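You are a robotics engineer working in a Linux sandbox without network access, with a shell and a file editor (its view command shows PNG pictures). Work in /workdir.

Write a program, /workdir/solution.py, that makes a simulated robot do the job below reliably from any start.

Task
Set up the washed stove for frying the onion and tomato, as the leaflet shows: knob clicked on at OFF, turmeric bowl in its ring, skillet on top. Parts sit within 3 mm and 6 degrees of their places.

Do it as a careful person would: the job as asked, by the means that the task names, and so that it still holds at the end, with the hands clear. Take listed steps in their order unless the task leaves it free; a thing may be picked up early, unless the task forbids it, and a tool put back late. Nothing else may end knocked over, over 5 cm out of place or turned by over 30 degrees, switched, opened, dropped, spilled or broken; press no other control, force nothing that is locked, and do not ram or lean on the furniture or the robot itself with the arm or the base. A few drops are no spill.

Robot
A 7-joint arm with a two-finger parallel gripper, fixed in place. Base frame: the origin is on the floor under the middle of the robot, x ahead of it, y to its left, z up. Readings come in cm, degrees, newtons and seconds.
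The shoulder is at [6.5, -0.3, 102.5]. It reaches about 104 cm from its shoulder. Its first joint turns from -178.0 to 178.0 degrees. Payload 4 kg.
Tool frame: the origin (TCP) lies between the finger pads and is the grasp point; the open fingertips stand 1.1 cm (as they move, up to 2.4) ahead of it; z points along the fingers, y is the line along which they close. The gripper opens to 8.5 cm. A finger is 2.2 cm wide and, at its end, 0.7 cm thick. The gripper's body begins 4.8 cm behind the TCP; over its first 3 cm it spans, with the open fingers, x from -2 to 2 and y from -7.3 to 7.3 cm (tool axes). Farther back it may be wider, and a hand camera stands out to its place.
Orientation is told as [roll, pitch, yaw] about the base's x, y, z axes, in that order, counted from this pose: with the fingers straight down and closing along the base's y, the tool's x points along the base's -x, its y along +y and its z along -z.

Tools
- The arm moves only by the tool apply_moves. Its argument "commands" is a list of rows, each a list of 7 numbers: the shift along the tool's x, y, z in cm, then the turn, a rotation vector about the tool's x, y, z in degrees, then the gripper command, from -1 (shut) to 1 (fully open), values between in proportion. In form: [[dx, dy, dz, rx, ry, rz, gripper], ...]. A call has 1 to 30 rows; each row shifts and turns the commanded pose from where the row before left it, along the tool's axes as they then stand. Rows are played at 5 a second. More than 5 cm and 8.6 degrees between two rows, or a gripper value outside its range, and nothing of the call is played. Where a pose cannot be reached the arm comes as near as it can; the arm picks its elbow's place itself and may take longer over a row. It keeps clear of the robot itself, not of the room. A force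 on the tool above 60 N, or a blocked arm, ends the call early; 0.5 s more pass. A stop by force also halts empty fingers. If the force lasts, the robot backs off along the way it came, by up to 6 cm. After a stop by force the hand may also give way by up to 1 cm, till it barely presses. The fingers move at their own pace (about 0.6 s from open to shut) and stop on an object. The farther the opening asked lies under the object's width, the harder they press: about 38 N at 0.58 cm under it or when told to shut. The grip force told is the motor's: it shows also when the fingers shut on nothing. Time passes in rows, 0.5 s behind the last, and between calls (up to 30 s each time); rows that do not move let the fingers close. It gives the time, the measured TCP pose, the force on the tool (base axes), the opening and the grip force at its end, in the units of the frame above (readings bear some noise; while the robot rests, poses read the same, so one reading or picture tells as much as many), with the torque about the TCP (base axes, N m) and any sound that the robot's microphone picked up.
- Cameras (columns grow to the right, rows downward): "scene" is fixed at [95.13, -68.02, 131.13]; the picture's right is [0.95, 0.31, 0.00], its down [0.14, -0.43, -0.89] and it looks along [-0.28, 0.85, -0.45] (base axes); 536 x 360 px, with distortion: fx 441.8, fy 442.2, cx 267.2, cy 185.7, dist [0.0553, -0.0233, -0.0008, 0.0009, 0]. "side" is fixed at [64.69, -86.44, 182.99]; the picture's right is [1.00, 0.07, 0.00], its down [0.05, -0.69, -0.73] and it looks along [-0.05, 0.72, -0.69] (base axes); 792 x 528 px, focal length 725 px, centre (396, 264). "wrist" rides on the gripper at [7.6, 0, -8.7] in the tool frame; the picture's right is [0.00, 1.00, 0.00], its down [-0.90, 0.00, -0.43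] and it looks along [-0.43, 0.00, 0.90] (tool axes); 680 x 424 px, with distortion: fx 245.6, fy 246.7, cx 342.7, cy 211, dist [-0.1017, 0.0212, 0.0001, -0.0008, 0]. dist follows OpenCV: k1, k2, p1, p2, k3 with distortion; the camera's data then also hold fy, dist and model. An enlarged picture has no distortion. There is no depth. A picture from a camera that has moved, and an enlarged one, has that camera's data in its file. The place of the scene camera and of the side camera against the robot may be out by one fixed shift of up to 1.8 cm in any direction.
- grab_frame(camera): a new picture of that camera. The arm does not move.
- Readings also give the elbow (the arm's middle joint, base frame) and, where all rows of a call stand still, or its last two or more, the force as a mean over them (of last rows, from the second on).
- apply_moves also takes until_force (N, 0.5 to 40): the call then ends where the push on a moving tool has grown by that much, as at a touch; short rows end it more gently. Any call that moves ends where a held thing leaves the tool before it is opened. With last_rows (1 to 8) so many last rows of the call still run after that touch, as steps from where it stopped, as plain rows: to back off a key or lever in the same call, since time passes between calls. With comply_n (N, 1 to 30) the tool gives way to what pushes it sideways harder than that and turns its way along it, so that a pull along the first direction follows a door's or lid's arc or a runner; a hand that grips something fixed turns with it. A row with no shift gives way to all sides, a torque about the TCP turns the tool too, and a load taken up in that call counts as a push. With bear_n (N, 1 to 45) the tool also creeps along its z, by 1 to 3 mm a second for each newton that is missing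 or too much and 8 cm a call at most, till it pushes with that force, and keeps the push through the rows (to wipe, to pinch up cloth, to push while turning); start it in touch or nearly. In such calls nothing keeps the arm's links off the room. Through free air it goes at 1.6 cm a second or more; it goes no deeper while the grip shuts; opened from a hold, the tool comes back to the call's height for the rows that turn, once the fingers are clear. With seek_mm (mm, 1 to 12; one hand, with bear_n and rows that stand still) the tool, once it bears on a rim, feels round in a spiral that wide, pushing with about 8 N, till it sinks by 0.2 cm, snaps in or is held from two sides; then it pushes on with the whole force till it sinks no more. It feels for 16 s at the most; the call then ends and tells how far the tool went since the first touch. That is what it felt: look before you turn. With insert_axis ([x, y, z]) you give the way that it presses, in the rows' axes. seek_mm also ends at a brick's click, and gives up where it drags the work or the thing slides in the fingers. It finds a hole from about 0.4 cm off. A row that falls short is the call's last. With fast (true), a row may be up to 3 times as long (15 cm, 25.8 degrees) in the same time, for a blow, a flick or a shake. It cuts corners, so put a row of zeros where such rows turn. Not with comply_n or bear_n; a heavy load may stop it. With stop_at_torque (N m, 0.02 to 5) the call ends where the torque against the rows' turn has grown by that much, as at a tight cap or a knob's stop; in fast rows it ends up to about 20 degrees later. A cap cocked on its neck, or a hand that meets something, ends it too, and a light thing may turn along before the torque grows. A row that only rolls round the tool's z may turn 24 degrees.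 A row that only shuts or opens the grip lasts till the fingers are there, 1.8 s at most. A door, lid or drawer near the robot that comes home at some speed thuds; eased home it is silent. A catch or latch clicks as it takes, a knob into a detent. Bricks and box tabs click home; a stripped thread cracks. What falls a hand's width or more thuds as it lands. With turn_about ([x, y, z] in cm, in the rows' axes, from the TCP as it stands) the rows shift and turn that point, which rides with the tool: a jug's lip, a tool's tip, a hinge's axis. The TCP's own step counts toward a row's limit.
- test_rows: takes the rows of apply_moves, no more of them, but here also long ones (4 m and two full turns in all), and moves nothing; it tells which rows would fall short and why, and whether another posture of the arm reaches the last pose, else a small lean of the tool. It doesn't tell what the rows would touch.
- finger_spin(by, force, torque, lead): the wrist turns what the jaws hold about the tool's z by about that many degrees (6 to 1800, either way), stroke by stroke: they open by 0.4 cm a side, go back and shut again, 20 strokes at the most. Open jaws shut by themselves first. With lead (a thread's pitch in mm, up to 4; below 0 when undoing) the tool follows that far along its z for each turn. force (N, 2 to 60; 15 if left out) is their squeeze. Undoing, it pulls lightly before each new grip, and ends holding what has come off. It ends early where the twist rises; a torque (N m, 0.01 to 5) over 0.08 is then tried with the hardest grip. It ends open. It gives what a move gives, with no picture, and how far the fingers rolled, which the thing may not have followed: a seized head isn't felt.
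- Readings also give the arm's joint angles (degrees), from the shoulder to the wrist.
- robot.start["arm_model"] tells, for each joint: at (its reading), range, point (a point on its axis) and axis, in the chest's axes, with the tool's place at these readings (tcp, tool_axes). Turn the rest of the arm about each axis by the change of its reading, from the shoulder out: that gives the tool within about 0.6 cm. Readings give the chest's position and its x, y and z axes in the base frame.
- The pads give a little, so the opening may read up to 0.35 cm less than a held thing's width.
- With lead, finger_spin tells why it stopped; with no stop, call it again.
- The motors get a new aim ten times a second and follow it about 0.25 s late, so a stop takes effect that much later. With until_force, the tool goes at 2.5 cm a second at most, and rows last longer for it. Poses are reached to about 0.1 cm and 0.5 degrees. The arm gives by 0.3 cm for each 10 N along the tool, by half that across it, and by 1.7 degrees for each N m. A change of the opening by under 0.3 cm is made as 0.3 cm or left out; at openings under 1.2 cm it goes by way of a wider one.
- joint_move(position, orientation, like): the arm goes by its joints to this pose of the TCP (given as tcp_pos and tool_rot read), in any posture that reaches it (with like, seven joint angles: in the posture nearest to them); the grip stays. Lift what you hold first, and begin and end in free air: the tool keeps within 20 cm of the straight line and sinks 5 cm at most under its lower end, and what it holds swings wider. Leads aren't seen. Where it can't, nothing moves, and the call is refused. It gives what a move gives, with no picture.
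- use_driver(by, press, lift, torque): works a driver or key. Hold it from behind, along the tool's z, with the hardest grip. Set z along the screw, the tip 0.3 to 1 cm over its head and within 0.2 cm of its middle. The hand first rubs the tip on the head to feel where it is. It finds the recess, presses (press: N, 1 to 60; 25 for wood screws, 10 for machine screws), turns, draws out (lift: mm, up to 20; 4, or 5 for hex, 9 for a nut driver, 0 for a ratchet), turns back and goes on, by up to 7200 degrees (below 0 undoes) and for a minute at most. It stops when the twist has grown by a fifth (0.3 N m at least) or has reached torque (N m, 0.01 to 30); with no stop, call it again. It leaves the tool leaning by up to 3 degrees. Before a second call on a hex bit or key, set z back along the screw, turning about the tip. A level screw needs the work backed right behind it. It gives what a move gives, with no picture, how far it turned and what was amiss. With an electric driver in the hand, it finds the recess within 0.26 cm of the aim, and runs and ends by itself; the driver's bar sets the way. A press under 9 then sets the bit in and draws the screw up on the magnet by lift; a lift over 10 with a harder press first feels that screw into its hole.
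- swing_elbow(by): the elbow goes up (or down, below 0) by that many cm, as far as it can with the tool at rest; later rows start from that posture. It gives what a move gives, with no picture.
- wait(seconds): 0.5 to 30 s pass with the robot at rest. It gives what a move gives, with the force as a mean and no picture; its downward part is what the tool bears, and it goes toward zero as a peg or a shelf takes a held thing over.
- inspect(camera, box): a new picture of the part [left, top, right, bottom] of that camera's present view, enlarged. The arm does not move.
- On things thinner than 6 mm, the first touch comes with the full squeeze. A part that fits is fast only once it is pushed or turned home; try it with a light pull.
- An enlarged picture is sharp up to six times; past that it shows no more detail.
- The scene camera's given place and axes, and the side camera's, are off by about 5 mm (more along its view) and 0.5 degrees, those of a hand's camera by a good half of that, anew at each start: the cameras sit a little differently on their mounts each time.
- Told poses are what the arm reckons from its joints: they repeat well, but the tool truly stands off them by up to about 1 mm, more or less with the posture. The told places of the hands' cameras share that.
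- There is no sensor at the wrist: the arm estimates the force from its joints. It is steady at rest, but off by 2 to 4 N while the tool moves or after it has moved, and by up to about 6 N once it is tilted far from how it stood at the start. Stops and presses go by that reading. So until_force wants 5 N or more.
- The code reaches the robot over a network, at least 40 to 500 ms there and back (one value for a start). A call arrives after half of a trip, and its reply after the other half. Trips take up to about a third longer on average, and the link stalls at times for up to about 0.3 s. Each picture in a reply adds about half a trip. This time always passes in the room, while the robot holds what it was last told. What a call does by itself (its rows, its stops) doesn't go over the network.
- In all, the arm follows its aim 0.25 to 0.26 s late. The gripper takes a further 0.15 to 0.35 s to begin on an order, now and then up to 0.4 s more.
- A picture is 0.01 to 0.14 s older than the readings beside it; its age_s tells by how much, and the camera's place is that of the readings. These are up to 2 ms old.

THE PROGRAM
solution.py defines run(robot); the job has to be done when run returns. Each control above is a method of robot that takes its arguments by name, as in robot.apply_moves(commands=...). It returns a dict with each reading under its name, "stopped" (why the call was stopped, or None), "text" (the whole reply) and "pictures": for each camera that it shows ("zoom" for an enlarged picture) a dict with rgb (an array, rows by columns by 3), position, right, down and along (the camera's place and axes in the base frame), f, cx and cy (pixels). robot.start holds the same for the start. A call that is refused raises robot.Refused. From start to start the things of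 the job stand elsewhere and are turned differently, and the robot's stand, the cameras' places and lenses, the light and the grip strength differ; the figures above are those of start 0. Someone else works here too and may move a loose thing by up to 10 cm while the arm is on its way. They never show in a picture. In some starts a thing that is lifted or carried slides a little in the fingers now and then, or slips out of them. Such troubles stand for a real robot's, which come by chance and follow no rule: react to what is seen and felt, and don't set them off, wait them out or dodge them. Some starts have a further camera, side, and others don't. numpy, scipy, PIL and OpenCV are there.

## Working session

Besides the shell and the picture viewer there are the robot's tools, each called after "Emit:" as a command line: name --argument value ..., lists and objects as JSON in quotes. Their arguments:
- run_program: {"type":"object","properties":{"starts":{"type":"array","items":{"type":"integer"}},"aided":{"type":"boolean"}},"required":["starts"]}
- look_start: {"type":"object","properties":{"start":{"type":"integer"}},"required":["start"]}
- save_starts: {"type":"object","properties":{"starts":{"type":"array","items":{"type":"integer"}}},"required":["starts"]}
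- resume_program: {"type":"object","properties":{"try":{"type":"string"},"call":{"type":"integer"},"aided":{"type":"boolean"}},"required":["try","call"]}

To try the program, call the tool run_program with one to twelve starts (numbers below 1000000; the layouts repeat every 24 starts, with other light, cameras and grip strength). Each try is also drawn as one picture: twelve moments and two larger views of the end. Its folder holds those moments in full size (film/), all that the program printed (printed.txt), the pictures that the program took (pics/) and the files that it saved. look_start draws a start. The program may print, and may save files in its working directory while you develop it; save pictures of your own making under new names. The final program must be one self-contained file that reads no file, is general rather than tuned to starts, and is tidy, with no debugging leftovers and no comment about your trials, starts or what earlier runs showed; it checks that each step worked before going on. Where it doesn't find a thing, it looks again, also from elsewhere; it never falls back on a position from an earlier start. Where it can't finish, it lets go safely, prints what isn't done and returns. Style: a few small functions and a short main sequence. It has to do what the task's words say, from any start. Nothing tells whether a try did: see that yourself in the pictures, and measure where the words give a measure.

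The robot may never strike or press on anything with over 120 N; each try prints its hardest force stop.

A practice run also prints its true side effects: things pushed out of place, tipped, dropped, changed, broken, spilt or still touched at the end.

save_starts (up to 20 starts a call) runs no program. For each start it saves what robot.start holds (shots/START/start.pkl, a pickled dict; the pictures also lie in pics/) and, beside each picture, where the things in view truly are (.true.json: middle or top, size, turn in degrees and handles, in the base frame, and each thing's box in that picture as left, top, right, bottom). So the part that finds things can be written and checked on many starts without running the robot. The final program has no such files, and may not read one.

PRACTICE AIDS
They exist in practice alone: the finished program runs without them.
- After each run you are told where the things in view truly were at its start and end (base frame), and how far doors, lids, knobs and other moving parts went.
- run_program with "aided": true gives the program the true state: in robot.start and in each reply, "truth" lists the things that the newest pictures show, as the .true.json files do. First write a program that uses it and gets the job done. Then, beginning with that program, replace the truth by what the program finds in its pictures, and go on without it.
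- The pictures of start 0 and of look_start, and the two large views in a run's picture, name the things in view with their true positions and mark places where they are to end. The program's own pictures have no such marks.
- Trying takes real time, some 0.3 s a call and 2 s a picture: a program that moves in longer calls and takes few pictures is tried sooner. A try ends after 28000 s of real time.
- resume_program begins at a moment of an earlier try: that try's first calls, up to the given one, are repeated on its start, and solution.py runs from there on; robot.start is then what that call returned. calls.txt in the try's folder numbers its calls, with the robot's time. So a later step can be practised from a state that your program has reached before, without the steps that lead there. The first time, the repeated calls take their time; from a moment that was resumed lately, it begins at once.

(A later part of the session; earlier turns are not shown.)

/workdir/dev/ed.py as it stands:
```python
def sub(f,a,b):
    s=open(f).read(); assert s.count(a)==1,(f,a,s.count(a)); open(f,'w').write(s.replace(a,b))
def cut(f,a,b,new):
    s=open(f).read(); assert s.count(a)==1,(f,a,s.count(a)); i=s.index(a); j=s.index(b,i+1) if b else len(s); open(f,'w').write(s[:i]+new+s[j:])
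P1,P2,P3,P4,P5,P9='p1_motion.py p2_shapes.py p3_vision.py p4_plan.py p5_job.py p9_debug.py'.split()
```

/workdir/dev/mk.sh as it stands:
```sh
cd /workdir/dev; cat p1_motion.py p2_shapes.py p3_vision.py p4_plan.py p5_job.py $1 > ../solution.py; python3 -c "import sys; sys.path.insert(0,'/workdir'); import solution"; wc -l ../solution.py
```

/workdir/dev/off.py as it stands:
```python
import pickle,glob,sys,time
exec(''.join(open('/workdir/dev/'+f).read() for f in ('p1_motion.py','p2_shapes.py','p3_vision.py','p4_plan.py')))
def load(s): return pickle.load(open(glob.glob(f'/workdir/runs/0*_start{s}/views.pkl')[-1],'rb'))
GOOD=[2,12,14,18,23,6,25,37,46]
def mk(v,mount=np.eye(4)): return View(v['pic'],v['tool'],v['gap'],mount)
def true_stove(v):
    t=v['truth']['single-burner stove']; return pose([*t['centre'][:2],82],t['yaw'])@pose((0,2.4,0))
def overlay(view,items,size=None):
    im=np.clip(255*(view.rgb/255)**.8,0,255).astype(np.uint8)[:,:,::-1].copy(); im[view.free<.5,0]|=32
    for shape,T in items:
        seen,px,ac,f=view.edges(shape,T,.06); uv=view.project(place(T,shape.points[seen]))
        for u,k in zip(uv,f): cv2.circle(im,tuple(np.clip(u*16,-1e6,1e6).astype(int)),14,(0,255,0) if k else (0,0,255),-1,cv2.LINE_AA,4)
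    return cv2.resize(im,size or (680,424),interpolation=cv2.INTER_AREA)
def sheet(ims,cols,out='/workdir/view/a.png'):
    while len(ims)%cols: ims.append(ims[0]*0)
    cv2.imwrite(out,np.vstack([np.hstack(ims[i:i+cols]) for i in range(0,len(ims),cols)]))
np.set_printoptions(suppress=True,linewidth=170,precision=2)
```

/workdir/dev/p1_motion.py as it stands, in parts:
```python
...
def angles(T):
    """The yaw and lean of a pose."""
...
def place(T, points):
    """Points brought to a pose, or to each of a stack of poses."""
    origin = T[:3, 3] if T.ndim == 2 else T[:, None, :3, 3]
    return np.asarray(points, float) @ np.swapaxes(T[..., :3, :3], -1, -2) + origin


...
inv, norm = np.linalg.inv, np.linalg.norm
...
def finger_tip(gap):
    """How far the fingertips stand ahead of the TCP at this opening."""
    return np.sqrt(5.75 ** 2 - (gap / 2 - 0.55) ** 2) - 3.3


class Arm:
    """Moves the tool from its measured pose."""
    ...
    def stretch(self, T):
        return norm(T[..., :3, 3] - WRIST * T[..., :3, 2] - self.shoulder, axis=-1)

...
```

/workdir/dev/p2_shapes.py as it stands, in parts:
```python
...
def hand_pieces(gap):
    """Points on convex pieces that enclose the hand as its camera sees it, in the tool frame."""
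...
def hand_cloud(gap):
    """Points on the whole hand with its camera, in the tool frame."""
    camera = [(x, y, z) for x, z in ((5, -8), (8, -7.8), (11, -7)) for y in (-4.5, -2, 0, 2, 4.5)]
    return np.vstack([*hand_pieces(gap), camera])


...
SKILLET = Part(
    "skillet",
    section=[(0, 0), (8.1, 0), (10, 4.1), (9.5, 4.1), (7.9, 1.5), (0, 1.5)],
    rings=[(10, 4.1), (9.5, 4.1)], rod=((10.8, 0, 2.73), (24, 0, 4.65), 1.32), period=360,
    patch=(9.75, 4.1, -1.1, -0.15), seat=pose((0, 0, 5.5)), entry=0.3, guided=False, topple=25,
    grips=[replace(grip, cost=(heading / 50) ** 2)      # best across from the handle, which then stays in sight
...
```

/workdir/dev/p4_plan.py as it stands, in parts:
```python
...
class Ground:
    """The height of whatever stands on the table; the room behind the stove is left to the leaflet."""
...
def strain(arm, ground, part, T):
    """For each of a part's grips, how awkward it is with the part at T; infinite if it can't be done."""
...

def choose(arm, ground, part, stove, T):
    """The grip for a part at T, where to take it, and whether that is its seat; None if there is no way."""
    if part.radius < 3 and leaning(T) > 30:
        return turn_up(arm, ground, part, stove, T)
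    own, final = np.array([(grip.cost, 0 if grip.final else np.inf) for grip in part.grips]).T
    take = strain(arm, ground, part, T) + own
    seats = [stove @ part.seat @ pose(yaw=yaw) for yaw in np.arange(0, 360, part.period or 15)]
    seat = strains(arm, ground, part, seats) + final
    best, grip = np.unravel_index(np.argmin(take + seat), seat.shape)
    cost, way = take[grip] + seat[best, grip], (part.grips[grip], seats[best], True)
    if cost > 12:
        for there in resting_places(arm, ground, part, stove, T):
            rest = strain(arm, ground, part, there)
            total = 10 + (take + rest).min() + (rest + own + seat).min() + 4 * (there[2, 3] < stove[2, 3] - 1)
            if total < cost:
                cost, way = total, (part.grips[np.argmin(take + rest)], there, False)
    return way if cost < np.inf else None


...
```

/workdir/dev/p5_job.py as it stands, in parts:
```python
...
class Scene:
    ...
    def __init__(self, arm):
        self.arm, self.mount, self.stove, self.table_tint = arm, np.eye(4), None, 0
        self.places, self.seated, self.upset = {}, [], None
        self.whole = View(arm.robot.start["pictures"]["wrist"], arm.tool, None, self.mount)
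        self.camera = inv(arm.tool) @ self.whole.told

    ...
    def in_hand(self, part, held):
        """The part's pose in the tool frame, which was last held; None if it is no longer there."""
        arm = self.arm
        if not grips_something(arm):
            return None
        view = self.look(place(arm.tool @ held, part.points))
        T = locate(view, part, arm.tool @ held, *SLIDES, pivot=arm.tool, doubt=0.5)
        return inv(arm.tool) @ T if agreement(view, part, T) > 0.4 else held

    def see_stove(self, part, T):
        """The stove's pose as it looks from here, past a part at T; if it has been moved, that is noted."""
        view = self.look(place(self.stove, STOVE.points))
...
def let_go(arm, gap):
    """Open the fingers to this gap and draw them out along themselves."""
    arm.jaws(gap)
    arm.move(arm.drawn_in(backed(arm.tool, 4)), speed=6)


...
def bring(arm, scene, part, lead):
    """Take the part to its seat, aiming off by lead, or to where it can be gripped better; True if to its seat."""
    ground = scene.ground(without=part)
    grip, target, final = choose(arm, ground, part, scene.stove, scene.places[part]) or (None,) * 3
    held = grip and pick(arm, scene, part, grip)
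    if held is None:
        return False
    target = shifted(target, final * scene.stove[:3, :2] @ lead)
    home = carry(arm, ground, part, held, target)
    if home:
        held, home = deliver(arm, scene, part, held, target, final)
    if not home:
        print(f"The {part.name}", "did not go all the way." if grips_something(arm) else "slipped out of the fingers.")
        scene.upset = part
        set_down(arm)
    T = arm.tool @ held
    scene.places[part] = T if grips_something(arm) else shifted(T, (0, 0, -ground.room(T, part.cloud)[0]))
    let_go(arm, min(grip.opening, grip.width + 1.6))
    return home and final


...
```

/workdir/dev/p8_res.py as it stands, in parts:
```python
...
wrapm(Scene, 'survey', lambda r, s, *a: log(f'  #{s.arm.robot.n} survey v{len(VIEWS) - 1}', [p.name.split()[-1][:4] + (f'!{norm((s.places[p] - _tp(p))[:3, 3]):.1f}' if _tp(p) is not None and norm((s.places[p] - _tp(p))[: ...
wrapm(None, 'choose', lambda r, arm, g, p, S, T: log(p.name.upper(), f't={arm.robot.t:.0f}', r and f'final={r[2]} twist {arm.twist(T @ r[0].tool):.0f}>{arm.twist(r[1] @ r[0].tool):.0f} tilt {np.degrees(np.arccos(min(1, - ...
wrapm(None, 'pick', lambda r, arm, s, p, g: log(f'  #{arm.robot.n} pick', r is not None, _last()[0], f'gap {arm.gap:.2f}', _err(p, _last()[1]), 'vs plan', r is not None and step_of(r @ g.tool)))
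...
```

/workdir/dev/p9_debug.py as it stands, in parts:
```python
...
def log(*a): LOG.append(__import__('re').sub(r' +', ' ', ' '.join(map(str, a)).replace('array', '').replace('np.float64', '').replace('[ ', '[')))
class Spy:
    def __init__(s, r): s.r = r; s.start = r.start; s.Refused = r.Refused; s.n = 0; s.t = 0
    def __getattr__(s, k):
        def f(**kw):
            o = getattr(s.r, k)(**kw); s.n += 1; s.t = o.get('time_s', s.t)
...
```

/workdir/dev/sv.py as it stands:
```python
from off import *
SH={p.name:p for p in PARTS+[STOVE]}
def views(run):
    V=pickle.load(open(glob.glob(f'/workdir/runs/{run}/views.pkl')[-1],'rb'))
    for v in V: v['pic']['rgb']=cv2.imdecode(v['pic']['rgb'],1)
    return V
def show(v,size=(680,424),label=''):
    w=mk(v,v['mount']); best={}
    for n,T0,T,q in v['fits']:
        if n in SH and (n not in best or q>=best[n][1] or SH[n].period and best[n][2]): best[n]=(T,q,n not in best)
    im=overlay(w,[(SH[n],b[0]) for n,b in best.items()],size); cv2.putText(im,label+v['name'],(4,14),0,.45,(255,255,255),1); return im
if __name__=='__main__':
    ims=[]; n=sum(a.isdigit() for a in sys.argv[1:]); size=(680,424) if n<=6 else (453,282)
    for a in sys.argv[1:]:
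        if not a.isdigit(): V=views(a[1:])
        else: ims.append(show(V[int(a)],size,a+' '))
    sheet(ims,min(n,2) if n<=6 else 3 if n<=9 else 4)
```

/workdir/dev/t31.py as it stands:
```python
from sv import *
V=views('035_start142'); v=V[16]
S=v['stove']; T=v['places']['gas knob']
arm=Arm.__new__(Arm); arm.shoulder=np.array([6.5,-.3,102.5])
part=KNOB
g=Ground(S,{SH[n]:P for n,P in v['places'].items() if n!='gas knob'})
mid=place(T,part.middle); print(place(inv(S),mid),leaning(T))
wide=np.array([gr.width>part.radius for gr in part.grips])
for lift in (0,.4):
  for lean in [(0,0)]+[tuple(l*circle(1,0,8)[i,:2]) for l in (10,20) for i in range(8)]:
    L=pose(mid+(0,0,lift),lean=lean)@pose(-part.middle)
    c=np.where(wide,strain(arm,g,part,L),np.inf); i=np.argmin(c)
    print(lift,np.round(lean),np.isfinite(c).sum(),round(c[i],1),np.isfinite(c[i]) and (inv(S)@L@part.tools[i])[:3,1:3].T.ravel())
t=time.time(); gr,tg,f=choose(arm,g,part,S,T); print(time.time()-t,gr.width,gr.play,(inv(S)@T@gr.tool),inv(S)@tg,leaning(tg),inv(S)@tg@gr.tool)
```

View /workdir/runs/038_start144/film.png

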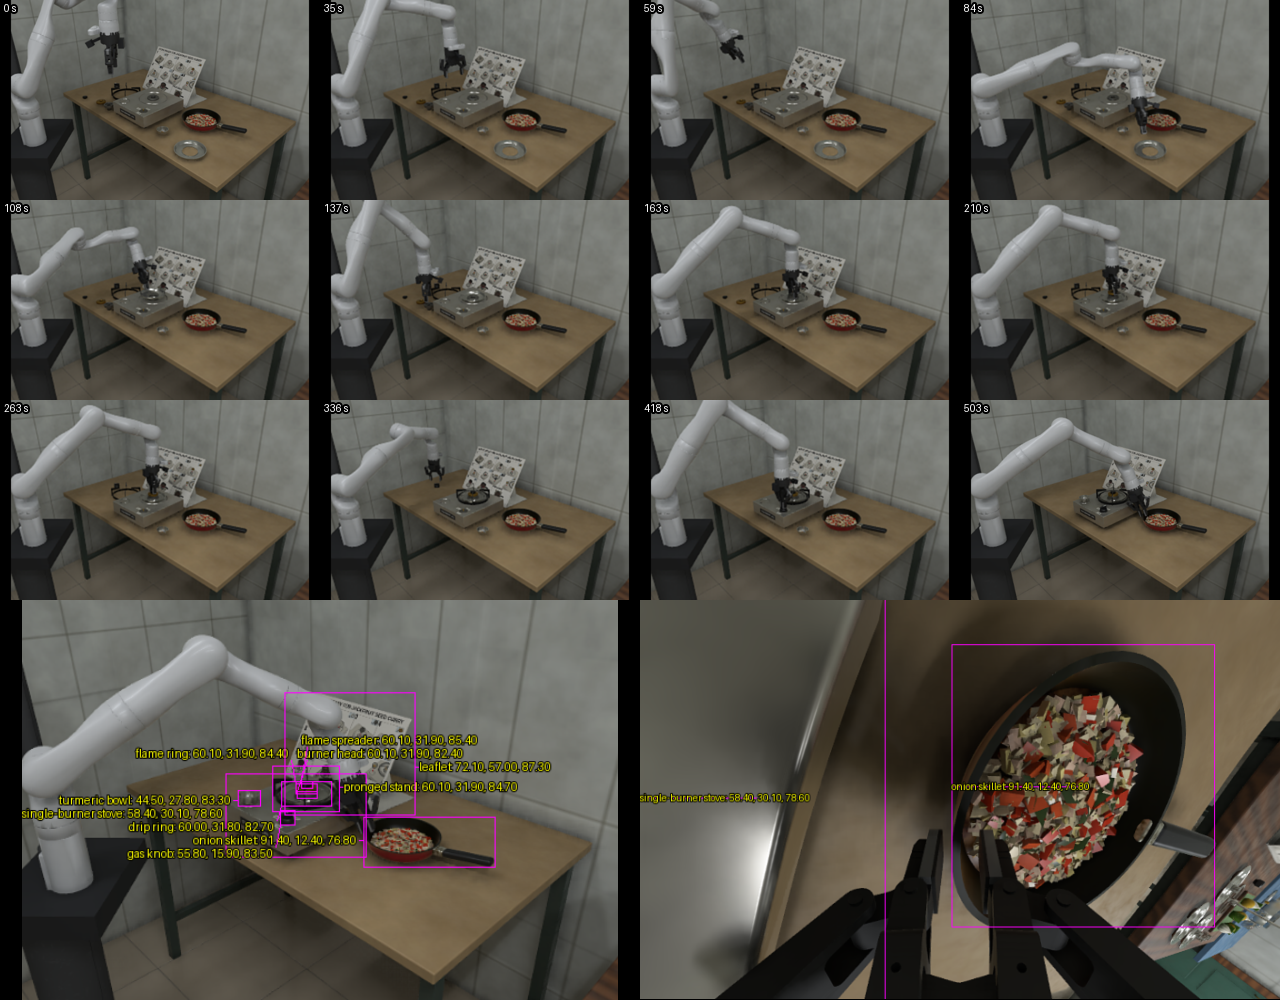

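```bash
cd /workdir/dev && cp p2_shapes.py p2_037.bak && cat > t32.py <<'EOF'
import pickle,glob,numpy as np
out=[]
for d in sorted(glob.glob('/workdir/runs/02[789]_*')+glob.glob('/workdir/runs/03[37]_*')):
    V=pickle.load(open(d+'/views.pkl','rb'))
    for i,v in enumerate(V):
        if v['name'].startswith('pick:') and not V[i-1]['name'].startswith('pick:'):
            out.append((d.split('/')[-1],i,v['name'][5:],v['stove'],v['places']))
pickle.dump(out,open('/tmp/picks.pkl','wb')); print(len(out))
EOF
python3 t32.py; cat > t33.py <<'EOF'
import sys
from sv import *
from multiprocessing import Pool
arm=Arm.__new__(Arm); arm.shoulder=np.array([6.5,-.3,102.5])
def knuck(gap):
    return np.array([(x,s*y,z) for x in(-1.4,0,1.4) for s in(1,-1) for y,z in np.linspace((gap/2+3.1,finger_tip(gap)-5.6),(6.3+.12*gap,-7.2),9)])
def one(c):
    run,i,n,S,places=c; p=SH[n]; T=places[n]
    g=Ground(S,{SH[k]:P for k,P in places.items() if k!=n}); r=choose(arm,g,p,S,T)
    if r is None: return (run,i,n,None)
    gr,tg,f=r; P=place(inv(S)@T@gr.tool,np.vstack([knuck(gr.opening),hand_cloud(gr.opening)]))
    d=norm(np.maximum(abs(P-(0,-3.5,-4))-(13,15,4),0),axis=1).min()
    return (run,i,n,bool(f),round(d,2),T@gr.tool,tg@gr.tool)
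if __name__=='__main__':
    C=pickle.load(open('/tmp/picks.pkl','rb'))
    with Pool() as P: R=P.map(one,C)
    pickle.dump(R,open(sys.argv[1],'wb'))
    print('none',[r[:3] for r in R if r[3] is None],'nonfinal',sum(r[3] is False for r in R))
    print([(r[0][4:],r[2],float(r[4])) for r in R if r[3] is not None and r[4]<1.0 and place(inv(C[R.index(r) if 0 else [x[:2] for x in R].index(r[:2])][3]),r[5][:3,3])[2]<-1])
EOF
nproc; time OMP_NUM_THREADS=1 python3 t33.py /tmp/old.pkl
```

```text
559
2
none [] nonfinal 33
[('start100', 'skillet', 0.91), ('start101', 'burner head', 0.94), ('start101', 'skillet', 0.37), ('start102', 'skillet', 0.92), ('start103', 'skillet', 0.91), ('start104', 'burner head', 0.8), ('start104', 'skillet', 0.41), ('start107', 'skillet', 0.0), ('start109', 'skillet', 0.66), ('start110', 'skillet', 0.55), ('start111', 'burner head', 0.7), ('start112', 'burner head', 0.99), ('start112', 'skillet', 0.41), ('start113', 'skillet', 0.1), ('start115', 'burner head', 0.98), ('start115', 'skillet', 0.0), ('start116', 'skillet', 0.94), ('start117', 'skillet', 0.46), ('start118', 'skillet', 0.92), ('start119', 'skillet', 0.0), ('start120', 'skillet', 0.35), ('start121', 'skillet', 0.91), ('start122', 'skillet', 0.77), ('start123', 'skillet', 0.91), ('start124', 'skillet', 0.92), ('start125', 'burner head', 0.92), ('start125', 'skillet', 0.35), ('start127', 'burner head', 0.66), ('start127', 'skillet', 0.91), ('start128', 'burner head', 0.82), ('start128', 'skillet', 0.44), ('start131', 'skillet', 0.0), ('start133', 'skillet', 0.73), ('start134', 'skillet', 0.23), ('start135', 'burner head', 0.67), ('start110', 'skillet', 0.56), ('start114', 'skillet', 0.3), ('start126', 'skillet', 0.92), ('start130', 'skillet', 0.0), ('start136', 'burner head', 0.89), ('start136',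 'skillet', 0.64), ('start137', 'skillet', 0.15), ('start138', 'skillet', 0.33), ('start139', 'burner head', 0.99), ('start139', 'skillet', 0.0), ('start140', 'skillet', 0.94), ('start141', 'skillet', 0.35), ('start143', 'skillet', 0.0), ('start144', 'skillet', 0.0), ('start144', 'skillet', 0.0), ('start144', 'skillet', 0.34), ('start145', 'skillet', 0.91), ('start146', 'skillet', 0.22), ('start147', 'skillet', 0.91), ('start148', 'skillet', 0.92), ('start149', 'burner head', 0.91), ('start149', 'skillet', 0.33), ('start150', 'skillet', 0.92), ('start151', 'skillet', 0.92), ('start152', 'burner head', 0.81), ('start152', 'skillet', 0.39), ('start153', 'skillet', 0.91), ('start155', 'skillet', 0.0)]
real	0m29.762s
user	0m55.579s
sys	0m0.817s
```

```bash
cd /workdir/dev && cat > t34.py <<'EOF'
from t33 import *
C=pickle.load(open('/tmp/picks.pkl','rb'))
for key in sys.argv[1:]:
    run,i,n,S,places=[c for c in C if c[0].endswith(key) and c[2]=='skillet'][0]
    p=SKILLET; T=places[n]; g=Ground(S,{SH[k]:P for k,P in places.items() if k!=n})
    take=strain(arm,g,p,T); seat=strain(arm,g,p,S@p.seat); print(key,place(inv(S),T[:3,3]),angles(inv(S)@T)[0])
    for k,gr in enumerate(p.grips):
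        if np.isfinite(take[k]+seat[k]):
            P=place(inv(S)@T@gr.tool,np.vstack([knuck(gr.opening),hand_cloud(gr.opening)]))
            d=norm(np.maximum(abs(P-(0,-3.5,-4))-(13,15,4),0),axis=1).min()
            print('  ',-130+10*(k//2),k%2,f'take {take[k]:.1f} seat {seat[k]:.1f} own {gr.cost:.1f} sum {take[k]+seat[k]+gr.cost:.1f} clear {d:.2f} stretch {arm.stretch(T@gr.tool):.1f}')
EOF
python3 t34.py t144 t107 t119 t155 t139
```

```text
t144 [28.68  7.33 -8.01] 7.361317628397018
   20 0 take 1.8 seat 0.2 own 0.2 sum 2.2 clear 0.00 stretch 63.2
   30 0 take 1.6 seat 0.3 own 0.4 sum 2.2 clear 0.35 stretch 61.2
   40 0 take 1.7 seat 0.4 own 0.6 sum 2.7 clear 0.91 stretch 60.0
   50 0 take 1.3 seat 0.5 own 1.0 sum 2.7 clear 0.91 stretch 59.6
   50 1 take 1.2 seat 2.9 own 1.0 sum 5.2 clear 4.30 stretch 59.6
   60 0 take 1.8 seat 0.7 own 1.4 sum 3.9 clear 0.91 stretch 60.0
   60 1 take 0.8 seat 2.3 own 1.4 sum 4.6 clear 6.90 stretch 60.0
   70 0 take 2.3 seat 1.0 own 2.0 sum 5.3 clear 1.61 stretch 61.4
   70 1 take 0.6 seat 1.7 own 2.0 sum 4.2 clear 9.40 stretch 61.4
   80 0 take 2.8 seat 1.6 own 2.6 sum 6.9 clear 4.04 stretch 63.4
   80 1 take 0.4 seat 1.1 own 2.6 sum 4.1 clear 11.78 stretch 63.4
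   90 1 take 0.3 seat 0.7 own 3.2 sum 4.3 clear 13.94 stretch 66.1
   100 1 take 0.2 seat 0.5 own 4.0 sum 4.7 clear 15.92 stretch 69.3
t107 [26.97 10.74 -8.  ] 3.9265673635996734
   40 0 take 2.1 seat 0.4 own 0.6 sum 3.1 clear 0.00 stretch 60.3
   50 0 take 1.9 seat 0.5 own 1.0 sum 3.4 clear 0.92 stretch 59.5
   60 0 take 2.4 seat 0.7 own 1.4 sum 4.5 clear 0.91 stretch 59.6
   60 1 take 1.0 seat 2.3 own 1.4 sum 4.8 clear 4.29 stretch 59.6
   70 0 take 2.1 seat 1.1 own 2.0 sum 5.2 clear 0.91 stretch 60.5
   70 1 take 0.7 seat 1.7 own 2.0 sum 4.3 clear 6.87 stretch 60.5
   80 0 take 2.6 seat 1.7 own 2.6 sum 6.8 clear 1.57 stretch 62.3
   80 1 take 0.5 seat 1.1 own 2.6 sum 4.1 clear 9.43 stretch 62.3
   90 1 take 0.3 seat 0.7 own 3.2 sum 4.3 clear 11.54 stretch 64.7
   100 1 take 0.3 seat 0.5 own 4.0 sum 4.8 clear 13.74 stretch 67.7
   110 1 take 0.7 seat 0.4 own 4.8 sum 5.9 clear 15.05 stretch 71.1
t119 [28.18  6.23 -8.  ] 6.761384718204624
   30 0 take 2.1 seat 0.3 own 0.4 sum 2.8 clear 0.00 stretch 65.2
   40 0 take 1.8 seat 0.4 own 0.6 sum 2.8 clear 0.92 stretch 64.4
   40 1 take 1.4 seat 2.8 own 0.6 sum 4.8 clear 1.51 stretch 64.4
   50 0 take 2.2 seat 0.6 own 1.0 sum 3.8 clear 0.92 stretch 64.4
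   50 1 take 0.9 seat 2.3 own 1.0 sum 4.2 clear 3.67 stretch 64.4
   60 0 take 1.9 seat 0.9 own 1.4 sum 4.2 clear 0.91 stretch 65.3
   60 1 take 0.6 seat 1.7 own 1.4 sum 3.7 clear 6.24 stretch 65.3
   70 0 take 2.3 seat 1.4 own 2.0 sum 5.7 clear 1.14 stretch 67.0
   70 1 take 0.4 seat 1.1 own 2.0 sum 3.5 clear 8.76 stretch 67.0
   80 0 take 2.7 seat 2.0 own 2.6 sum 7.3 clear 3.39 stretch 69.4
   80 1 take 0.3 seat 0.7 own 2.6 sum 3.6 clear 11.18 stretch 69.4
t155 [26.78 10.95 -8.02] 3.8240935919097865
   40 0 take 2.1 seat 0.4 own 0.6 sum 3.1 clear 0.00 stretch 60.6
   50 0 take 1.9 seat 0.5 own 1.0 sum 3.4 clear 0.91 stretch 59.8
   60 0 take 2.3 seat 0.7 own 1.4 sum 4.5 clear 0.91 stretch 59.8
   60 1 take 1.0 seat 2.4 own 1.4 sum 4.8 clear 4.09 stretch 59.8
   70 0 take 2.1 seat 1.1 own 2.0 sum 5.1 clear 0.91 stretch 60.7
   70 1 take 0.7 seat 1.7 own 2.0 sum 4.3 clear 6.67 stretch 60.7
   80 0 take 2.6 seat 1.7 own 2.6 sum 6.8 clear 1.40 stretch 62.4
   80 1 take 0.5 seat 1.1 own 2.6 sum 4.1 clear 9.23 stretch 62.4
   90 1 take 0.3 seat 0.7 own 3.2 sum 4.3 clear 11.34 stretch 64.8
   100 1 take 0.3 seat 0.5 own 4.0 sum 4.8 clear 13.55 stretch 67.8
   110 1 take 0.7 seat 0.4 own 4.8 sum 6.0 clear 14.86 stretch 71.1
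t139 [27.82  8.44 -8.  ] -1.4350671737901735
   40 0 take 2.1 seat 0.5 own 0.6 sum 3.2 clear 0.00 stretch 64.4
   40 1 take 3.1 seat 2.9 own 0.6 sum 6.6 clear 0.00 stretch 64.4
   50 0 take 1.9 seat 0.7 own 1.0 sum 3.6 clear 0.92 stretch 63.8
   50 1 take 1.2 seat 2.3 own 1.0 sum 4.5 clear 1.55 stretch 63.8
   60 0 take 2.3 seat 1.0 own 1.4 sum 4.8 clear 0.92 stretch 64.1
   60 1 take 0.9 seat 1.6 own 1.4 sum 3.9 clear 3.76 stretch 64.1
   70 0 take 2.0 seat 1.6 own 2.0 sum 5.5 clear 0.92 stretch 65.2
   70 1 take 0.6 seat 1.1 own 2.0 sum 3.6 clear 6.38 stretch 65.2
   80 0 take 2.5 seat 2.2 own 2.6 sum 7.2 clear 1.19 stretch 67.1
   80 1 take 0.4 seat 0.7 own 2.6 sum 3.7 clear 8.87 stretch 67.1
   90 1 take 0.3 seat 0.5 own 3.2 sum 4.0 clear 11.21 stretch 69.6
```

```bash
cd /workdir/dev && python3 - <<'EOF'
from ed import *
sub(P2,'''    """Points on the whole hand with its camera, in the tool frame."""
    camera = [(x, y, z) for x, z in ((5, -8), (8, -7.8), (11, -7)) for y in (-4.5, -2, 0, 2, 4.5)]
    return np.vstack([*hand_pieces(gap), camera])''','''    """Points on the whole hand with its camera, and some room round its knuckles, in the tool frame."""
    camera = [(x, y, z) for x, z in ((5, -8), (8, -7.8), (11, -7)) for y in (-4.5, -2, 0, 2, 4.5)]
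    knuckle = np.linspace((gap / 2 + 3.7, finger_tip(gap) - 5.4), (7 + 0.1 * gap, -7), 7)
    knuckles = [(x, side * y, z) for side in (1, -1) for y, z in knuckle for x in (-1.8, 0, 1.8)]
    return np.vstack([*hand_pieces(gap), camera, knuckles])''')
sub(P4,'''def choose(arm, ground, part, stove, T):
    """The grip for a part at T, where to take it, and whether that is its seat; None if there is no way."""
''','''def choose(arm, ground, part, stove, T, failed=()):
    """The grip for a part at T, where to take it, and whether that is its seat; None if there is no way.

    Grips that have failed are less welcome.
    """
''')
sub(P4,'''    own, final = np.array([(grip.cost, 0 if grip.final else np.inf) for grip in part.grips]).T
''','''    own = np.array([grip.cost + 2 * failed.count(grip) for grip in part.grips])
    final = [0 if grip.final else np.inf for grip in part.grips]
''')
sub(P5,'''        self.places, self.seated, self.upset = {}, [], None
''','''        self.places, self.seated, self.upset, self.failed_grips = {}, [], None, []
''')
sub(P5,'''            return inv(arm.tool) @ T
    let_go(arm, grip.opening)
''','''            return inv(arm.tool) @ T
    scene.failed_grips.append(grip)
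    let_go(arm, grip.opening)
''')
sub(P5,'''    grip, target, final = choose(arm, ground, part, scene.stove, scene.places[part]) or (None,) * 3
''','''    way = choose(arm, ground, part, scene.stove, scene.places[part], scene.failed_grips)
    grip, target, final = way or (None,) * 3
''')
sub(P9,"lambda r, arm, g, p, S, T: log(","lambda r, arm, g, p, S, T, *_: log(")
EOF
sh mk.sh; OMP_NUM_THREADS=1 python3 t33.py /tmp/new.pkl | cut -c1-1500; python3 - <<'EOF'
import pickle,numpy as np,collections
A,B=[pickle.load(open(f'/tmp/{k}.pkl','rb')) for k in ('old','new')]
c=collections.Counter()
for a,b in zip(A,B):
    if a[3]!=b[3]: print('final changed',a[:4],b[3])
    elif not np.allclose(a[5],b[5],atol=1e-3): c[a[2]]+=1
print(c)
EOF
python3 t31.py | tail -8
```

```text
1315 ../solution.py
none [] nonfinal 33
[('start100', 'skillet', 0.91), ('start101', 'burner head', 0.71), ('start101', 'skillet', 0.92), ('start102', 'skillet', 0.92), ('start103', 'skillet', 0.91), ('start104', 'burner head', 0.8), ('start104', 'skillet', 0.65), ('start107', 'skillet', 0.92), ('start108', 'burner head', 0.78), ('start109', 'skillet', 0.91), ('start110', 'skillet', 0.91), ('start111', 'burner head', 0.6), ('start112', 'burner head', 0.76), ('start112', 'skillet', 0.91), ('start113', 'skillet', 0.61), ('start115', 'burner head', 0.66), ('start116', 'skillet', 0.92), ('start117', 'skillet', 0.92), ('start118', 'skillet', 0.92), ('start119', 'burner head', 0.85), ('start119', 'skillet', 0.81), ('start120', 'skillet', 0.91), ('start121', 'burner head', 0.79), ('start121', 'skillet', 0.91), ('start122', 'skillet', 0.91), ('start123', 'skillet', 0.91), ('start124', 'skillet', 0.92), ('start125', 'burner head', 0.69), ('start125', 'burner head', 0.65), ('start125', 'skillet', 0.92), ('start127',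 'burner head', 0.45), ('start127', 'skillet', 0.91), ('start128', 'burner head', 0.82), ('start128', 'skillet', 0.7), ('start130', 'gas knob', 0.57), ('start131', 'skillet', 0.91), ('start132', 'burner head', 0.83), ('start133', 'skillet', 0.92), ('start134', 'skillet', 0.91), ('start135', 'burner head', 0.58), ('start110', 'skillet', 0.91), ('start114', 'skillet', 0.91), ('start126', 'skillet', 0.92), ('start136', 'burner head', 0.65), ('start136', 'skillet', 0.92), ('start137', 'skillet', 0.66), ('start138', 's
Counter({'skillet': 40, 'turmeric bowl': 4, 'flame ring': 1})
 [  0.01   0.24  -0.97  -5.17]
 [  0.     0.     0.     1.  ]] [[ -0.85  -0.37   0.36 -41.47]
 [ -0.22   0.89   0.4   -2.52]
 [ -0.47   0.26  -0.84  -5.61]
 [  0.     0.     0.     1.  ]] 147.12669532259295 [[ -0.48   0.87  -0.13 -40.81]
 [  0.84   0.5    0.22  -2.33]
 [  0.26   0.    -0.97  -5.2 ]
 [  0.     0.     0.     1.  ]]
```

```bash
cd /workdir/dev && awk 'length>120' p[1-5]*.py; cp ../solution.py sol_039.py; sh mk.sh p9_debug.py
```

```text
1414 ../solution.py
```

Emit:
run_program --starts '[156,157,158,159,160,161,162,163,164,165,166,167]'

```text
start 156: the program ran to its end; ended at 662 s after 370 calls; force stops 0; side effects: none; picture: runs/039_start156/film.png
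truly, at the start (base frame, cm): single-burner stove middle [59.0, 31.6, 78.6], turned -44.0 degrees; drip ring middle [80.0, -5.0, 74.7], turned -135.0 degrees; burner head middle [38.1, 37.3, 75.8], turned -146.0 degrees; flame ring middle [23.3, 42.3, 74.7], turned -159.0 degrees; flame spreader middle [23.0, 61.3, 74.8], turned -27.0 degrees; pronged stand middle [42.8, 54.3, 76.7], turned -35.0 degrees; turmeric bowl middle [71.2, 6.9, 75.3], turned -171.0 degrees; onion skillet middle [95.8, 17.3, 76.8], turned 38.0 degrees; gas knob middle [14.2, 53.6, 75.3], turned 38.0 degrees; leaflet middle [75.9, 54.7, 87.3], turned -43.0 degrees
truly, at the end (base frame, cm): single-burner stove middle [58.8, 31.4, 78.6], turned -44.0 degrees; drip ring middle [60.4, 33.1, 82.7], turned -116.0 degrees; burner head middle [60.5, 33.1, 82.4], turned -169.0 degrees; flame ring middle [60.6, 33.2, 84.4], turned 161.0 degrees; flame spreader middle [60.6, 33.3, 85.4], turned -71.0 degrees; pronged stand middle [60.4, 33.2, 84.7], turned -135.0 degrees; turmeric bowl middle [44.9, 29.0, 83.3], turned -143.0 degrees; onion skillet middle [65.6, 28.2, 90.3], turned -44.0 degrees; gas knob middle [56.4, 17.1, 83.5], turned -44.0 degrees
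The stove is set up.

start 157: the program ran to its end; ended at 449 s after 264 calls; force stops 0; side effects: none; picture: runs/039_start157/film.png
truly, at the start (base frame, cm): single-burner stove middle [67.3, 31.7, 78.6], turned -45.0 degrees; drip ring middle [87.2, -6.9, 74.7], turned -46.0 degrees; burner head middle [29.7, 45.2, 75.8], turned 73.0 degrees; flame ring middle [39.8, 29.5, 74.7], turned -45.0 degrees; flame spreader middle [32.2, 66.2, 74.8], turned -77.0 degrees; pronged stand middle [53.0, 52.7, 76.7], turned 129.0 degrees; turmeric bowl middle [75.4, 6.8, 75.3], turned -89.0 degrees; onion skillet middle [99.1, 11.1, 76.8], turned -42.0 degrees; gas knob middle [34.8, 37.8, 75.3], turned -11.0 degrees
truly, at the end (base frame, cm): single-burner stove middle [67.3, 31.7, 78.6], turned -45.0 degrees; drip ring middle [69.1, 33.4, 82.7], turned -36.0 degrees; burner head middle [69.0, 33.3, 82.4], turned 41.0 degrees; flame ring middle [69.0, 33.3, 84.4], turned -60.0 degrees; flame spreader middle [69.0, 33.3, 85.4], turned -122.0 degrees; pronged stand middle [68.9, 33.4, 84.7], turned 45.0 degrees; turmeric bowl middle [53.3, 29.3, 83.3], turned -60.0 degrees; onion skillet middle [74.1, 28.1, 90.3], turned -45.0 degrees; gas knob middle [64.6, 17.5, 83.5], turned -46.0 degrees
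The stove is set up.

start 158: the program ran to its end; ended at 541 s after 274 calls; force stops 0; side effects: none; picture: runs/039_start158/film.png
truly, at the start (base frame, cm): single-burner stove middle [52.2, 25.8, 78.6], turned -36.0 degrees; drip ring middle [72.0, -11.3, 74.7], turned 79.0 degrees; burner head middle [7.2, 53.7, 75.8], turned -35.0 degrees; flame ring middle [24.0, 43.4, 74.7], turned 40.0 degrees; flame spreader middle [23.7, 66.5, 74.8], turned -178.0 degrees; pronged stand middle [38.1, 57.2, 76.7], turned -130.0 degrees; turmeric bowl middle [57.5, -0.1, 75.3], turned -134.0 degrees; onion skillet middle [88.0, 9.9, 76.8], turned -42.0 degrees; gas knob middle [16.0, 47.4, 75.3], turned -175.0 degrees
truly, at the end (base frame, cm): single-burner stove middle [52.2, 25.8, 78.6], turned -36.0 degrees; drip ring middle [53.7, 27.8, 82.7], turned 148.0 degrees; burner head middle [53.7, 27.7, 82.4], turned -109.0 degrees; flame ring middle [53.7, 27.8, 84.4], turned 8.0 degrees; flame spreader middle [53.7, 27.8, 85.4], turned 126.0 degrees; pronged stand middle [53.6, 27.8, 84.7], turned 144.0 degrees; turmeric bowl middle [38.8, 21.3, 83.3], turned -80.0 degrees; onion skillet middle [59.3, 23.4, 90.3], turned -37.0 degrees; gas knob middle [51.8, 11.3, 83.5], turned -36.0 degrees
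The stove is set up.

start 159: the program ran to its end; ended at 492 s after 284 calls; force stops 0; side effects: none; picture: runs/039_start159/film.png
truly, at the start (base frame, cm): single-burner stove middle [59.3, 23.2, 78.6], turned -45.0 degrees; drip ring middle [74.4, -11.8, 74.7], turned 150.0 degrees; burner head middle [36.7, 28.2, 75.8], turned 27.0 degrees; flame ring middle [32.4, 37.1, 74.7], turned -2.0 degrees; flame spreader middle [21.7, 43.8, 74.8], turned 133.0 degrees; pronged stand middle [46.8, 50.4, 76.7], turned -73.0 degrees; turmeric bowl middle [63.5, -1.0, 75.3], turned -54.0 degrees; onion skillet middle [90.3, 6.9, 76.8], turned -38.0 degrees; gas knob middle [24.9, 51.3, 75.3], turned 174.0 degrees
truly, at the end (base frame, cm): single-burner stove middle [59.3, 23.2, 78.6], turned -45.0 degrees; drip ring middle [61.1, 25.0, 82.7], turned 165.0 degrees; burner head middle [60.9, 24.9, 82.4], turned 57.0 degrees; flame ring middle [61.0, 24.9, 84.4], turned -32.0 degrees; flame spreader middle [60.9, 25.0, 85.4], turned 88.0 degrees; pronged stand middle [60.9, 24.9, 84.7], turned -135.0 degrees; turmeric bowl middle [45.2, 20.9, 83.3], turned -8.0 degrees; onion skillet middle [66.1, 20.0, 90.3], turned -45.0 degrees; gas knob middle [56.7, 9.0, 83.5], turned -46.0 degrees
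The stove is set up.

start 160: the program ran to its end; ended at 430 s after 258 calls; force stops 0; side effects: none; picture: runs/039_start160/film.png
truly, at the start (base frame, cm): single-burner stove middle [61.6, 31.6, 78.6], turned -45.0 degrees; drip ring middle [88.8, -10.2, 74.7], turned 138.0 degrees; burner head middle [45.1, 41.8, 75.8], turned -124.0 degrees; flame ring middle [27.2, 41.1, 74.7], turned 134.0 degrees; flame spreader middle [35.4, 48.7, 74.8], turned 157.0 degrees; pronged stand middle [50.5, 63.2, 76.7], turned -124.0 degrees; turmeric bowl middle [71.5, 11.3, 75.3], turned 58.0 degrees; onion skillet middle [95.3, 16.6, 76.8], turned -39.0 degrees; gas knob middle [28.6, 53.7, 75.3], turned -105.0 degrees
truly, at the end (base frame, cm): single-burner stove middle [61.6, 31.6, 78.6], turned -45.0 degrees; drip ring middle [63.3, 33.4, 82.7], turned -160.0 degrees; burner head middle [63.3, 33.4, 82.4], turned 163.0 degrees; flame ring middle [63.3, 33.5, 84.4], turned 105.0 degrees; flame spreader middle [63.3, 33.5, 85.4], turned 128.0 degrees; pronged stand middle [63.3, 33.4, 84.7], turned -135.0 degrees; turmeric bowl middle [47.7, 29.3, 83.3], turned 88.0 degrees; onion skillet middle [68.3, 28.2, 90.3], turned -45.0 degrees; gas knob middle [59.0, 17.4, 83.5], turned -46.0 degrees
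The stove is set up.

start 161: the program ran to its end; ended at 533 s after 313 calls; force stops 0; side effects: none; picture: runs/039_start161/film.png
truly, at the start (base frame, cm): single-burner stove middle [59.5, 24.1, 78.6], turned -44.0 degrees; drip ring middle [79.1, -12.0, 74.7], turned 136.0 degrees; burner head middle [27.4, 32.8, 75.8], turned 62.0 degrees; flame ring middle [36.0, 37.0, 74.7], turned -148.0 degrees; flame spreader middle [28.2, 49.6, 74.8], turned -72.0 degrees; pronged stand middle [47.6, 48.7, 76.7], turned -124.0 degrees; turmeric bowl middle [67.3, 3.4, 75.3], turned 176.0 degrees; onion skillet middle [91.9, 2.2, 76.8], turned -45.0 degrees; gas knob middle [34.3, 60.8, 75.3], turned -24.0 degrees
truly, at the end (base frame, cm): single-burner stove middle [59.5, 24.1, 78.6], turned -44.0 degrees; drip ring middle [61.1, 25.9, 82.7], turned -163.0 degrees; burner head middle [61.1, 25.9, 82.4], turned 38.0 degrees; flame ring middle [61.1, 25.9, 84.4], turned -165.0 degrees; flame spreader middle [61.1, 25.9, 85.4], turned -101.0 degrees; pronged stand middle [61.0, 25.9, 84.7], turned 136.0 degrees; turmeric bowl middle [45.6, 21.4, 83.3], turned -137.0 degrees; onion skillet middle [66.2, 20.8, 90.3], turned -44.0 degrees; gas knob middle [57.2, 9.9, 83.5], turned -45.0 degrees
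The skillet slipped out of the fingers.
The stove is set up.

start 162: the program ran to its end; ended at 597 s after 305 calls; force stops 0; side effects: none; picture: runs/039_start162/film.png
truly, at the start (base frame, cm): single-burner stove middle [55.1, 37.3, 78.6], turned -39.0 degrees; drip ring middle [75.3, -0.4, 74.7], turned -5.0 degrees; burner head middle [30.4, 41.6, 75.8], turned -133.0 degrees; flame ring middle [21.5, 52.0, 74.7], turned -121.0 degrees; flame spreader middle [41.3, 78.4, 74.8], turned 166.0 degrees; pronged stand middle [40.3, 59.8, 76.7], turned -45.0 degrees; turmeric bowl middle [62.8, 17.0, 75.3], turned 46.0 degrees; onion skillet middle [89.3, 19.3, 76.8], turned -38.0 degrees; gas knob middle [24.7, 63.6, 75.3], turned -78.0 degrees
truly, at the end (base frame, cm): single-burner stove middle [55.1, 37.3, 78.6], turned -39.0 degrees; drip ring middle [56.5, 39.2, 82.7], turned 22.0 degrees; burner head middle [56.6, 39.2, 82.4], turned -157.0 degrees; flame ring middle [56.5, 39.3, 84.4], turned -157.0 degrees; flame spreader middle [56.5, 39.3, 85.4], turned 73.0 degrees; pronged stand middle [56.5, 39.2, 84.7], turned -129.0 degrees; turmeric bowl middle [41.4, 33.5, 83.3], turned 127.0 degrees; onion skillet middle [62.1, 34.7, 90.3], turned -39.0 degrees; gas knob middle [53.9, 22.9, 83.5], turned -39.0 degrees
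The flame spreader slipped out of the fingers.
The stove is set up.

start 163: the program ran to its end; ended at 461 s after 271 calls; force stops 0; side effects: none; picture: runs/039_start163/film.png
truly, at the start (base frame, cm): single-burner stove middle [62.7, 22.5, 78.6], turned -42.0 degrees; drip ring middle [86.5, -13.4, 74.7], turned -131.0 degrees; burner head middle [42.8, 30.1, 75.8], turned -69.0 degrees; flame ring middle [33.9, 35.5, 74.7], turned 161.0 degrees; flame spreader middle [32.3, 63.1, 74.8], turned -137.0 degrees; pronged stand middle [52.0, 49.6, 76.7], turned -59.0 degrees; turmeric bowl middle [74.8, -2.8, 75.3], turned 120.0 degrees; onion skillet middle [95.9, 6.9, 76.8], turned -44.0 degrees; gas knob middle [28.8, 50.8, 75.3], turned -106.0 degrees
truly, at the end (base frame, cm): single-burner stove middle [62.7, 22.5, 78.6], turned -42.0 degrees; drip ring middle [64.4, 24.3, 82.7], turned -71.0 degrees; burner head middle [64.4, 24.3, 82.4], turned -54.0 degrees; flame ring middle [64.4, 24.3, 84.4], turned 133.0 degrees; flame spreader middle [64.4, 24.3, 85.4], turned 170.0 degrees; pronged stand middle [64.3, 24.4, 84.7], turned -133.0 degrees; turmeric bowl middle [48.8, 19.6, 83.3], turned 153.0 degrees; onion skillet middle [69.6, 19.4, 90.3], turned -42.0 degrees; gas knob middle [60.8, 8.2, 83.5], turned -42.0 degrees
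The stove is set up.

start 164: the program ran to its end; ended at 541 s after 298 calls; force stops 0; side effects: none; picture: runs/039_start164/film.png
truly, at the start (base frame, cm): single-burner stove middle [57.9, 36.2, 78.6], turned -46.0 degrees; drip ring middle [78.1, 1.2, 74.7], turned 35.0 degrees; burner head middle [35.2, 44.6, 75.8], turned -13.0 degrees; flame ring middle [22.8, 53.9, 74.7], turned -89.0 degrees; flame spreader middle [44.5, 47.9, 74.8], turned 161.0 degrees; pronged stand middle [47.5, 64.9, 76.7], turned 50.0 degrees; turmeric bowl middle [63.0, 13.4, 75.3], turned -108.0 degrees; onion skillet middle [93.4, 17.0, 76.8], turned -40.0 degrees; gas knob middle [29.6, 63.9, 75.3], turned -128.0 degrees
truly, at the end (base frame, cm): single-burner stove middle [57.9, 36.2, 78.6], turned -46.0 degrees; drip ring middle [59.5, 37.9, 82.7], turned 64.0 degrees; burner head middle [59.6, 37.9, 82.4], turned -44.0 degrees; flame ring middle [59.5, 37.9, 84.4], turned -132.0 degrees; flame spreader middle [59.5, 38.0, 85.4], turned 56.0 degrees; pronged stand middle [59.5, 38.0, 84.7], turned -46.0 degrees; turmeric bowl middle [43.8, 33.9, 83.3], turned -51.0 degrees; onion skillet middle [64.5, 32.6, 90.3], turned -46.0 degrees; gas knob middle [55.1, 22.0, 83.5], turned -46.0 degrees
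The turmeric bowl slipped out of the fingers.
The stove is set up.

start 165: the program ran to its end; ended at 567 s after 322 calls; force stops 0; side effects: none; picture: runs/039_start165/film.png
truly, at the start (base frame, cm): single-burner stove middle [58.3, 31.6, 78.6], turned -45.0 degrees; drip ring middle [73.3, -6.0, 74.7], turned -157.0 degrees; burner head middle [34.2, 33.7, 75.8], turned -42.0 degrees; flame ring middle [25.5, 39.9, 74.7], turned -176.0 degrees; flame spreader middle [22.8, 53.8, 74.8], turned -21.0 degrees; pronged stand middle [43.5, 55.8, 76.7], turned 106.0 degrees; turmeric bowl middle [60.8, 5.6, 75.3], turned -63.0 degrees; onion skillet middle [90.8, 10.7, 76.8], turned -40.0 degrees; gas knob middle [20.1, 62.0, 75.3], turned 87.0 degrees
truly, at the end (base frame, cm): single-burner stove middle [58.3, 31.6, 78.6], turned -45.0 degrees; drip ring middle [60.0, 33.4, 82.7], turned -123.0 degrees; burner head middle [60.0, 33.4, 82.4], turned -9.0 degrees; flame ring middle [60.0, 33.4, 84.4], turned 157.0 degrees; flame spreader middle [60.1, 33.4, 85.4], turned -59.0 degrees; pronged stand middle [60.1, 33.3, 84.7], turned 44.0 degrees; turmeric bowl middle [44.3, 29.4, 83.3], turned -6.0 degrees; onion skillet middle [65.0, 28.2, 90.3], turned -45.0 degrees; gas knob middle [55.7, 17.4, 83.5], turned -45.0 degrees
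The burner head slipped out of the fingers.
The stove is set up.

start 166: the program ran to its end; ended at 500 s after 298 calls; force stops 0; side effects: none; picture: runs/039_start166/film.png
truly, at the start (base frame, cm): single-burner stove middle [57.1, 44.8, 78.6], turned -43.0 degrees; drip ring middle [76.3, 0.0, 74.7], turned 53.0 degrees; burner head middle [26.8, 44.0, 75.8], turned -105.0 degrees; flame ring middle [18.9, 54.1, 74.7], turned -169.0 degrees; flame spreader middle [24.3, 61.5, 74.8], turned 101.0 degrees; pronged stand middle [42.4, 68.1, 76.7], turned -50.0 degrees; turmeric bowl middle [66.4, 16.1, 75.3], turned -162.0 degrees; onion skillet middle [86.1, 24.1, 76.8], turned -33.0 degrees; gas knob middle [17.2, 69.5, 75.3], turned 144.0 degrees
truly, at the end (base frame, cm): single-burner stove middle [57.1, 44.8, 78.6], turned -43.0 degrees; drip ring middle [58.7, 46.6, 82.7], turned 100.0 degrees; burner head middle [58.7, 46.6, 82.4], turned -110.0 degrees; flame ring middle [58.7, 46.5, 84.4], turned 163.0 degrees; flame spreader middle [58.7, 46.6, 85.4], turned 74.0 degrees; pronged stand middle [58.7, 46.4, 84.7], turned -133.0 degrees; turmeric bowl middle [43.2, 41.9, 83.3], turned -132.0 degrees; onion skillet middle [63.9, 41.5, 90.3], turned -43.0 degrees; gas knob middle [55.1, 30.5, 83.5], turned -43.0 degrees
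The stove is set up.

start 167: the program ran to its end; ended at 450 s after 268 calls; force stops 0; side effects: none; picture: runs/039_start167/film.png
truly, at the start (base frame, cm): single-burner stove middle [65.5, 23.1, 78.6], turned -45.0 degrees; drip ring middle [85.4, -18.3, 74.7], turned -42.0 degrees; burner head middle [39.3, 26.9, 75.8], turned -160.0 degrees; flame ring middle [31.6, 35.6, 74.7], turned 67.0 degrees; flame spreader middle [45.4, 14.7, 74.8], turned -54.0 degrees; pronged stand middle [51.4, 46.9, 76.7], turned -137.0 degrees; turmeric bowl middle [72.6, 2.4, 75.3], turned -64.0 degrees; onion skillet middle [97.3, 5.0, 76.8], turned -38.0 degrees; gas knob middle [25.4, 43.5, 75.3], turned 21.0 degrees
truly, at the end (base frame, cm): single-burner stove middle [65.5, 23.1, 78.6], turned -45.0 degrees; drip ring middle [67.2, 24.7, 82.7], turned -43.0 degrees; burner head middle [67.2, 24.7, 82.4], turned -175.0 degrees; flame ring middle [67.1, 24.7, 84.4], turned 38.0 degrees; flame spreader middle [67.2, 24.7, 85.4], turned -68.0 degrees; pronged stand middle [67.1, 24.8, 84.7], turned 135.0 degrees; turmeric bowl middle [51.4, 20.7, 83.3], turned -2.0 degrees; onion skillet middle [72.2, 19.7, 90.3], turned -45.0 degrees; gas knob middle [62.9, 8.9, 83.5], turned -46.0 degrees
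The stove is set up.
```

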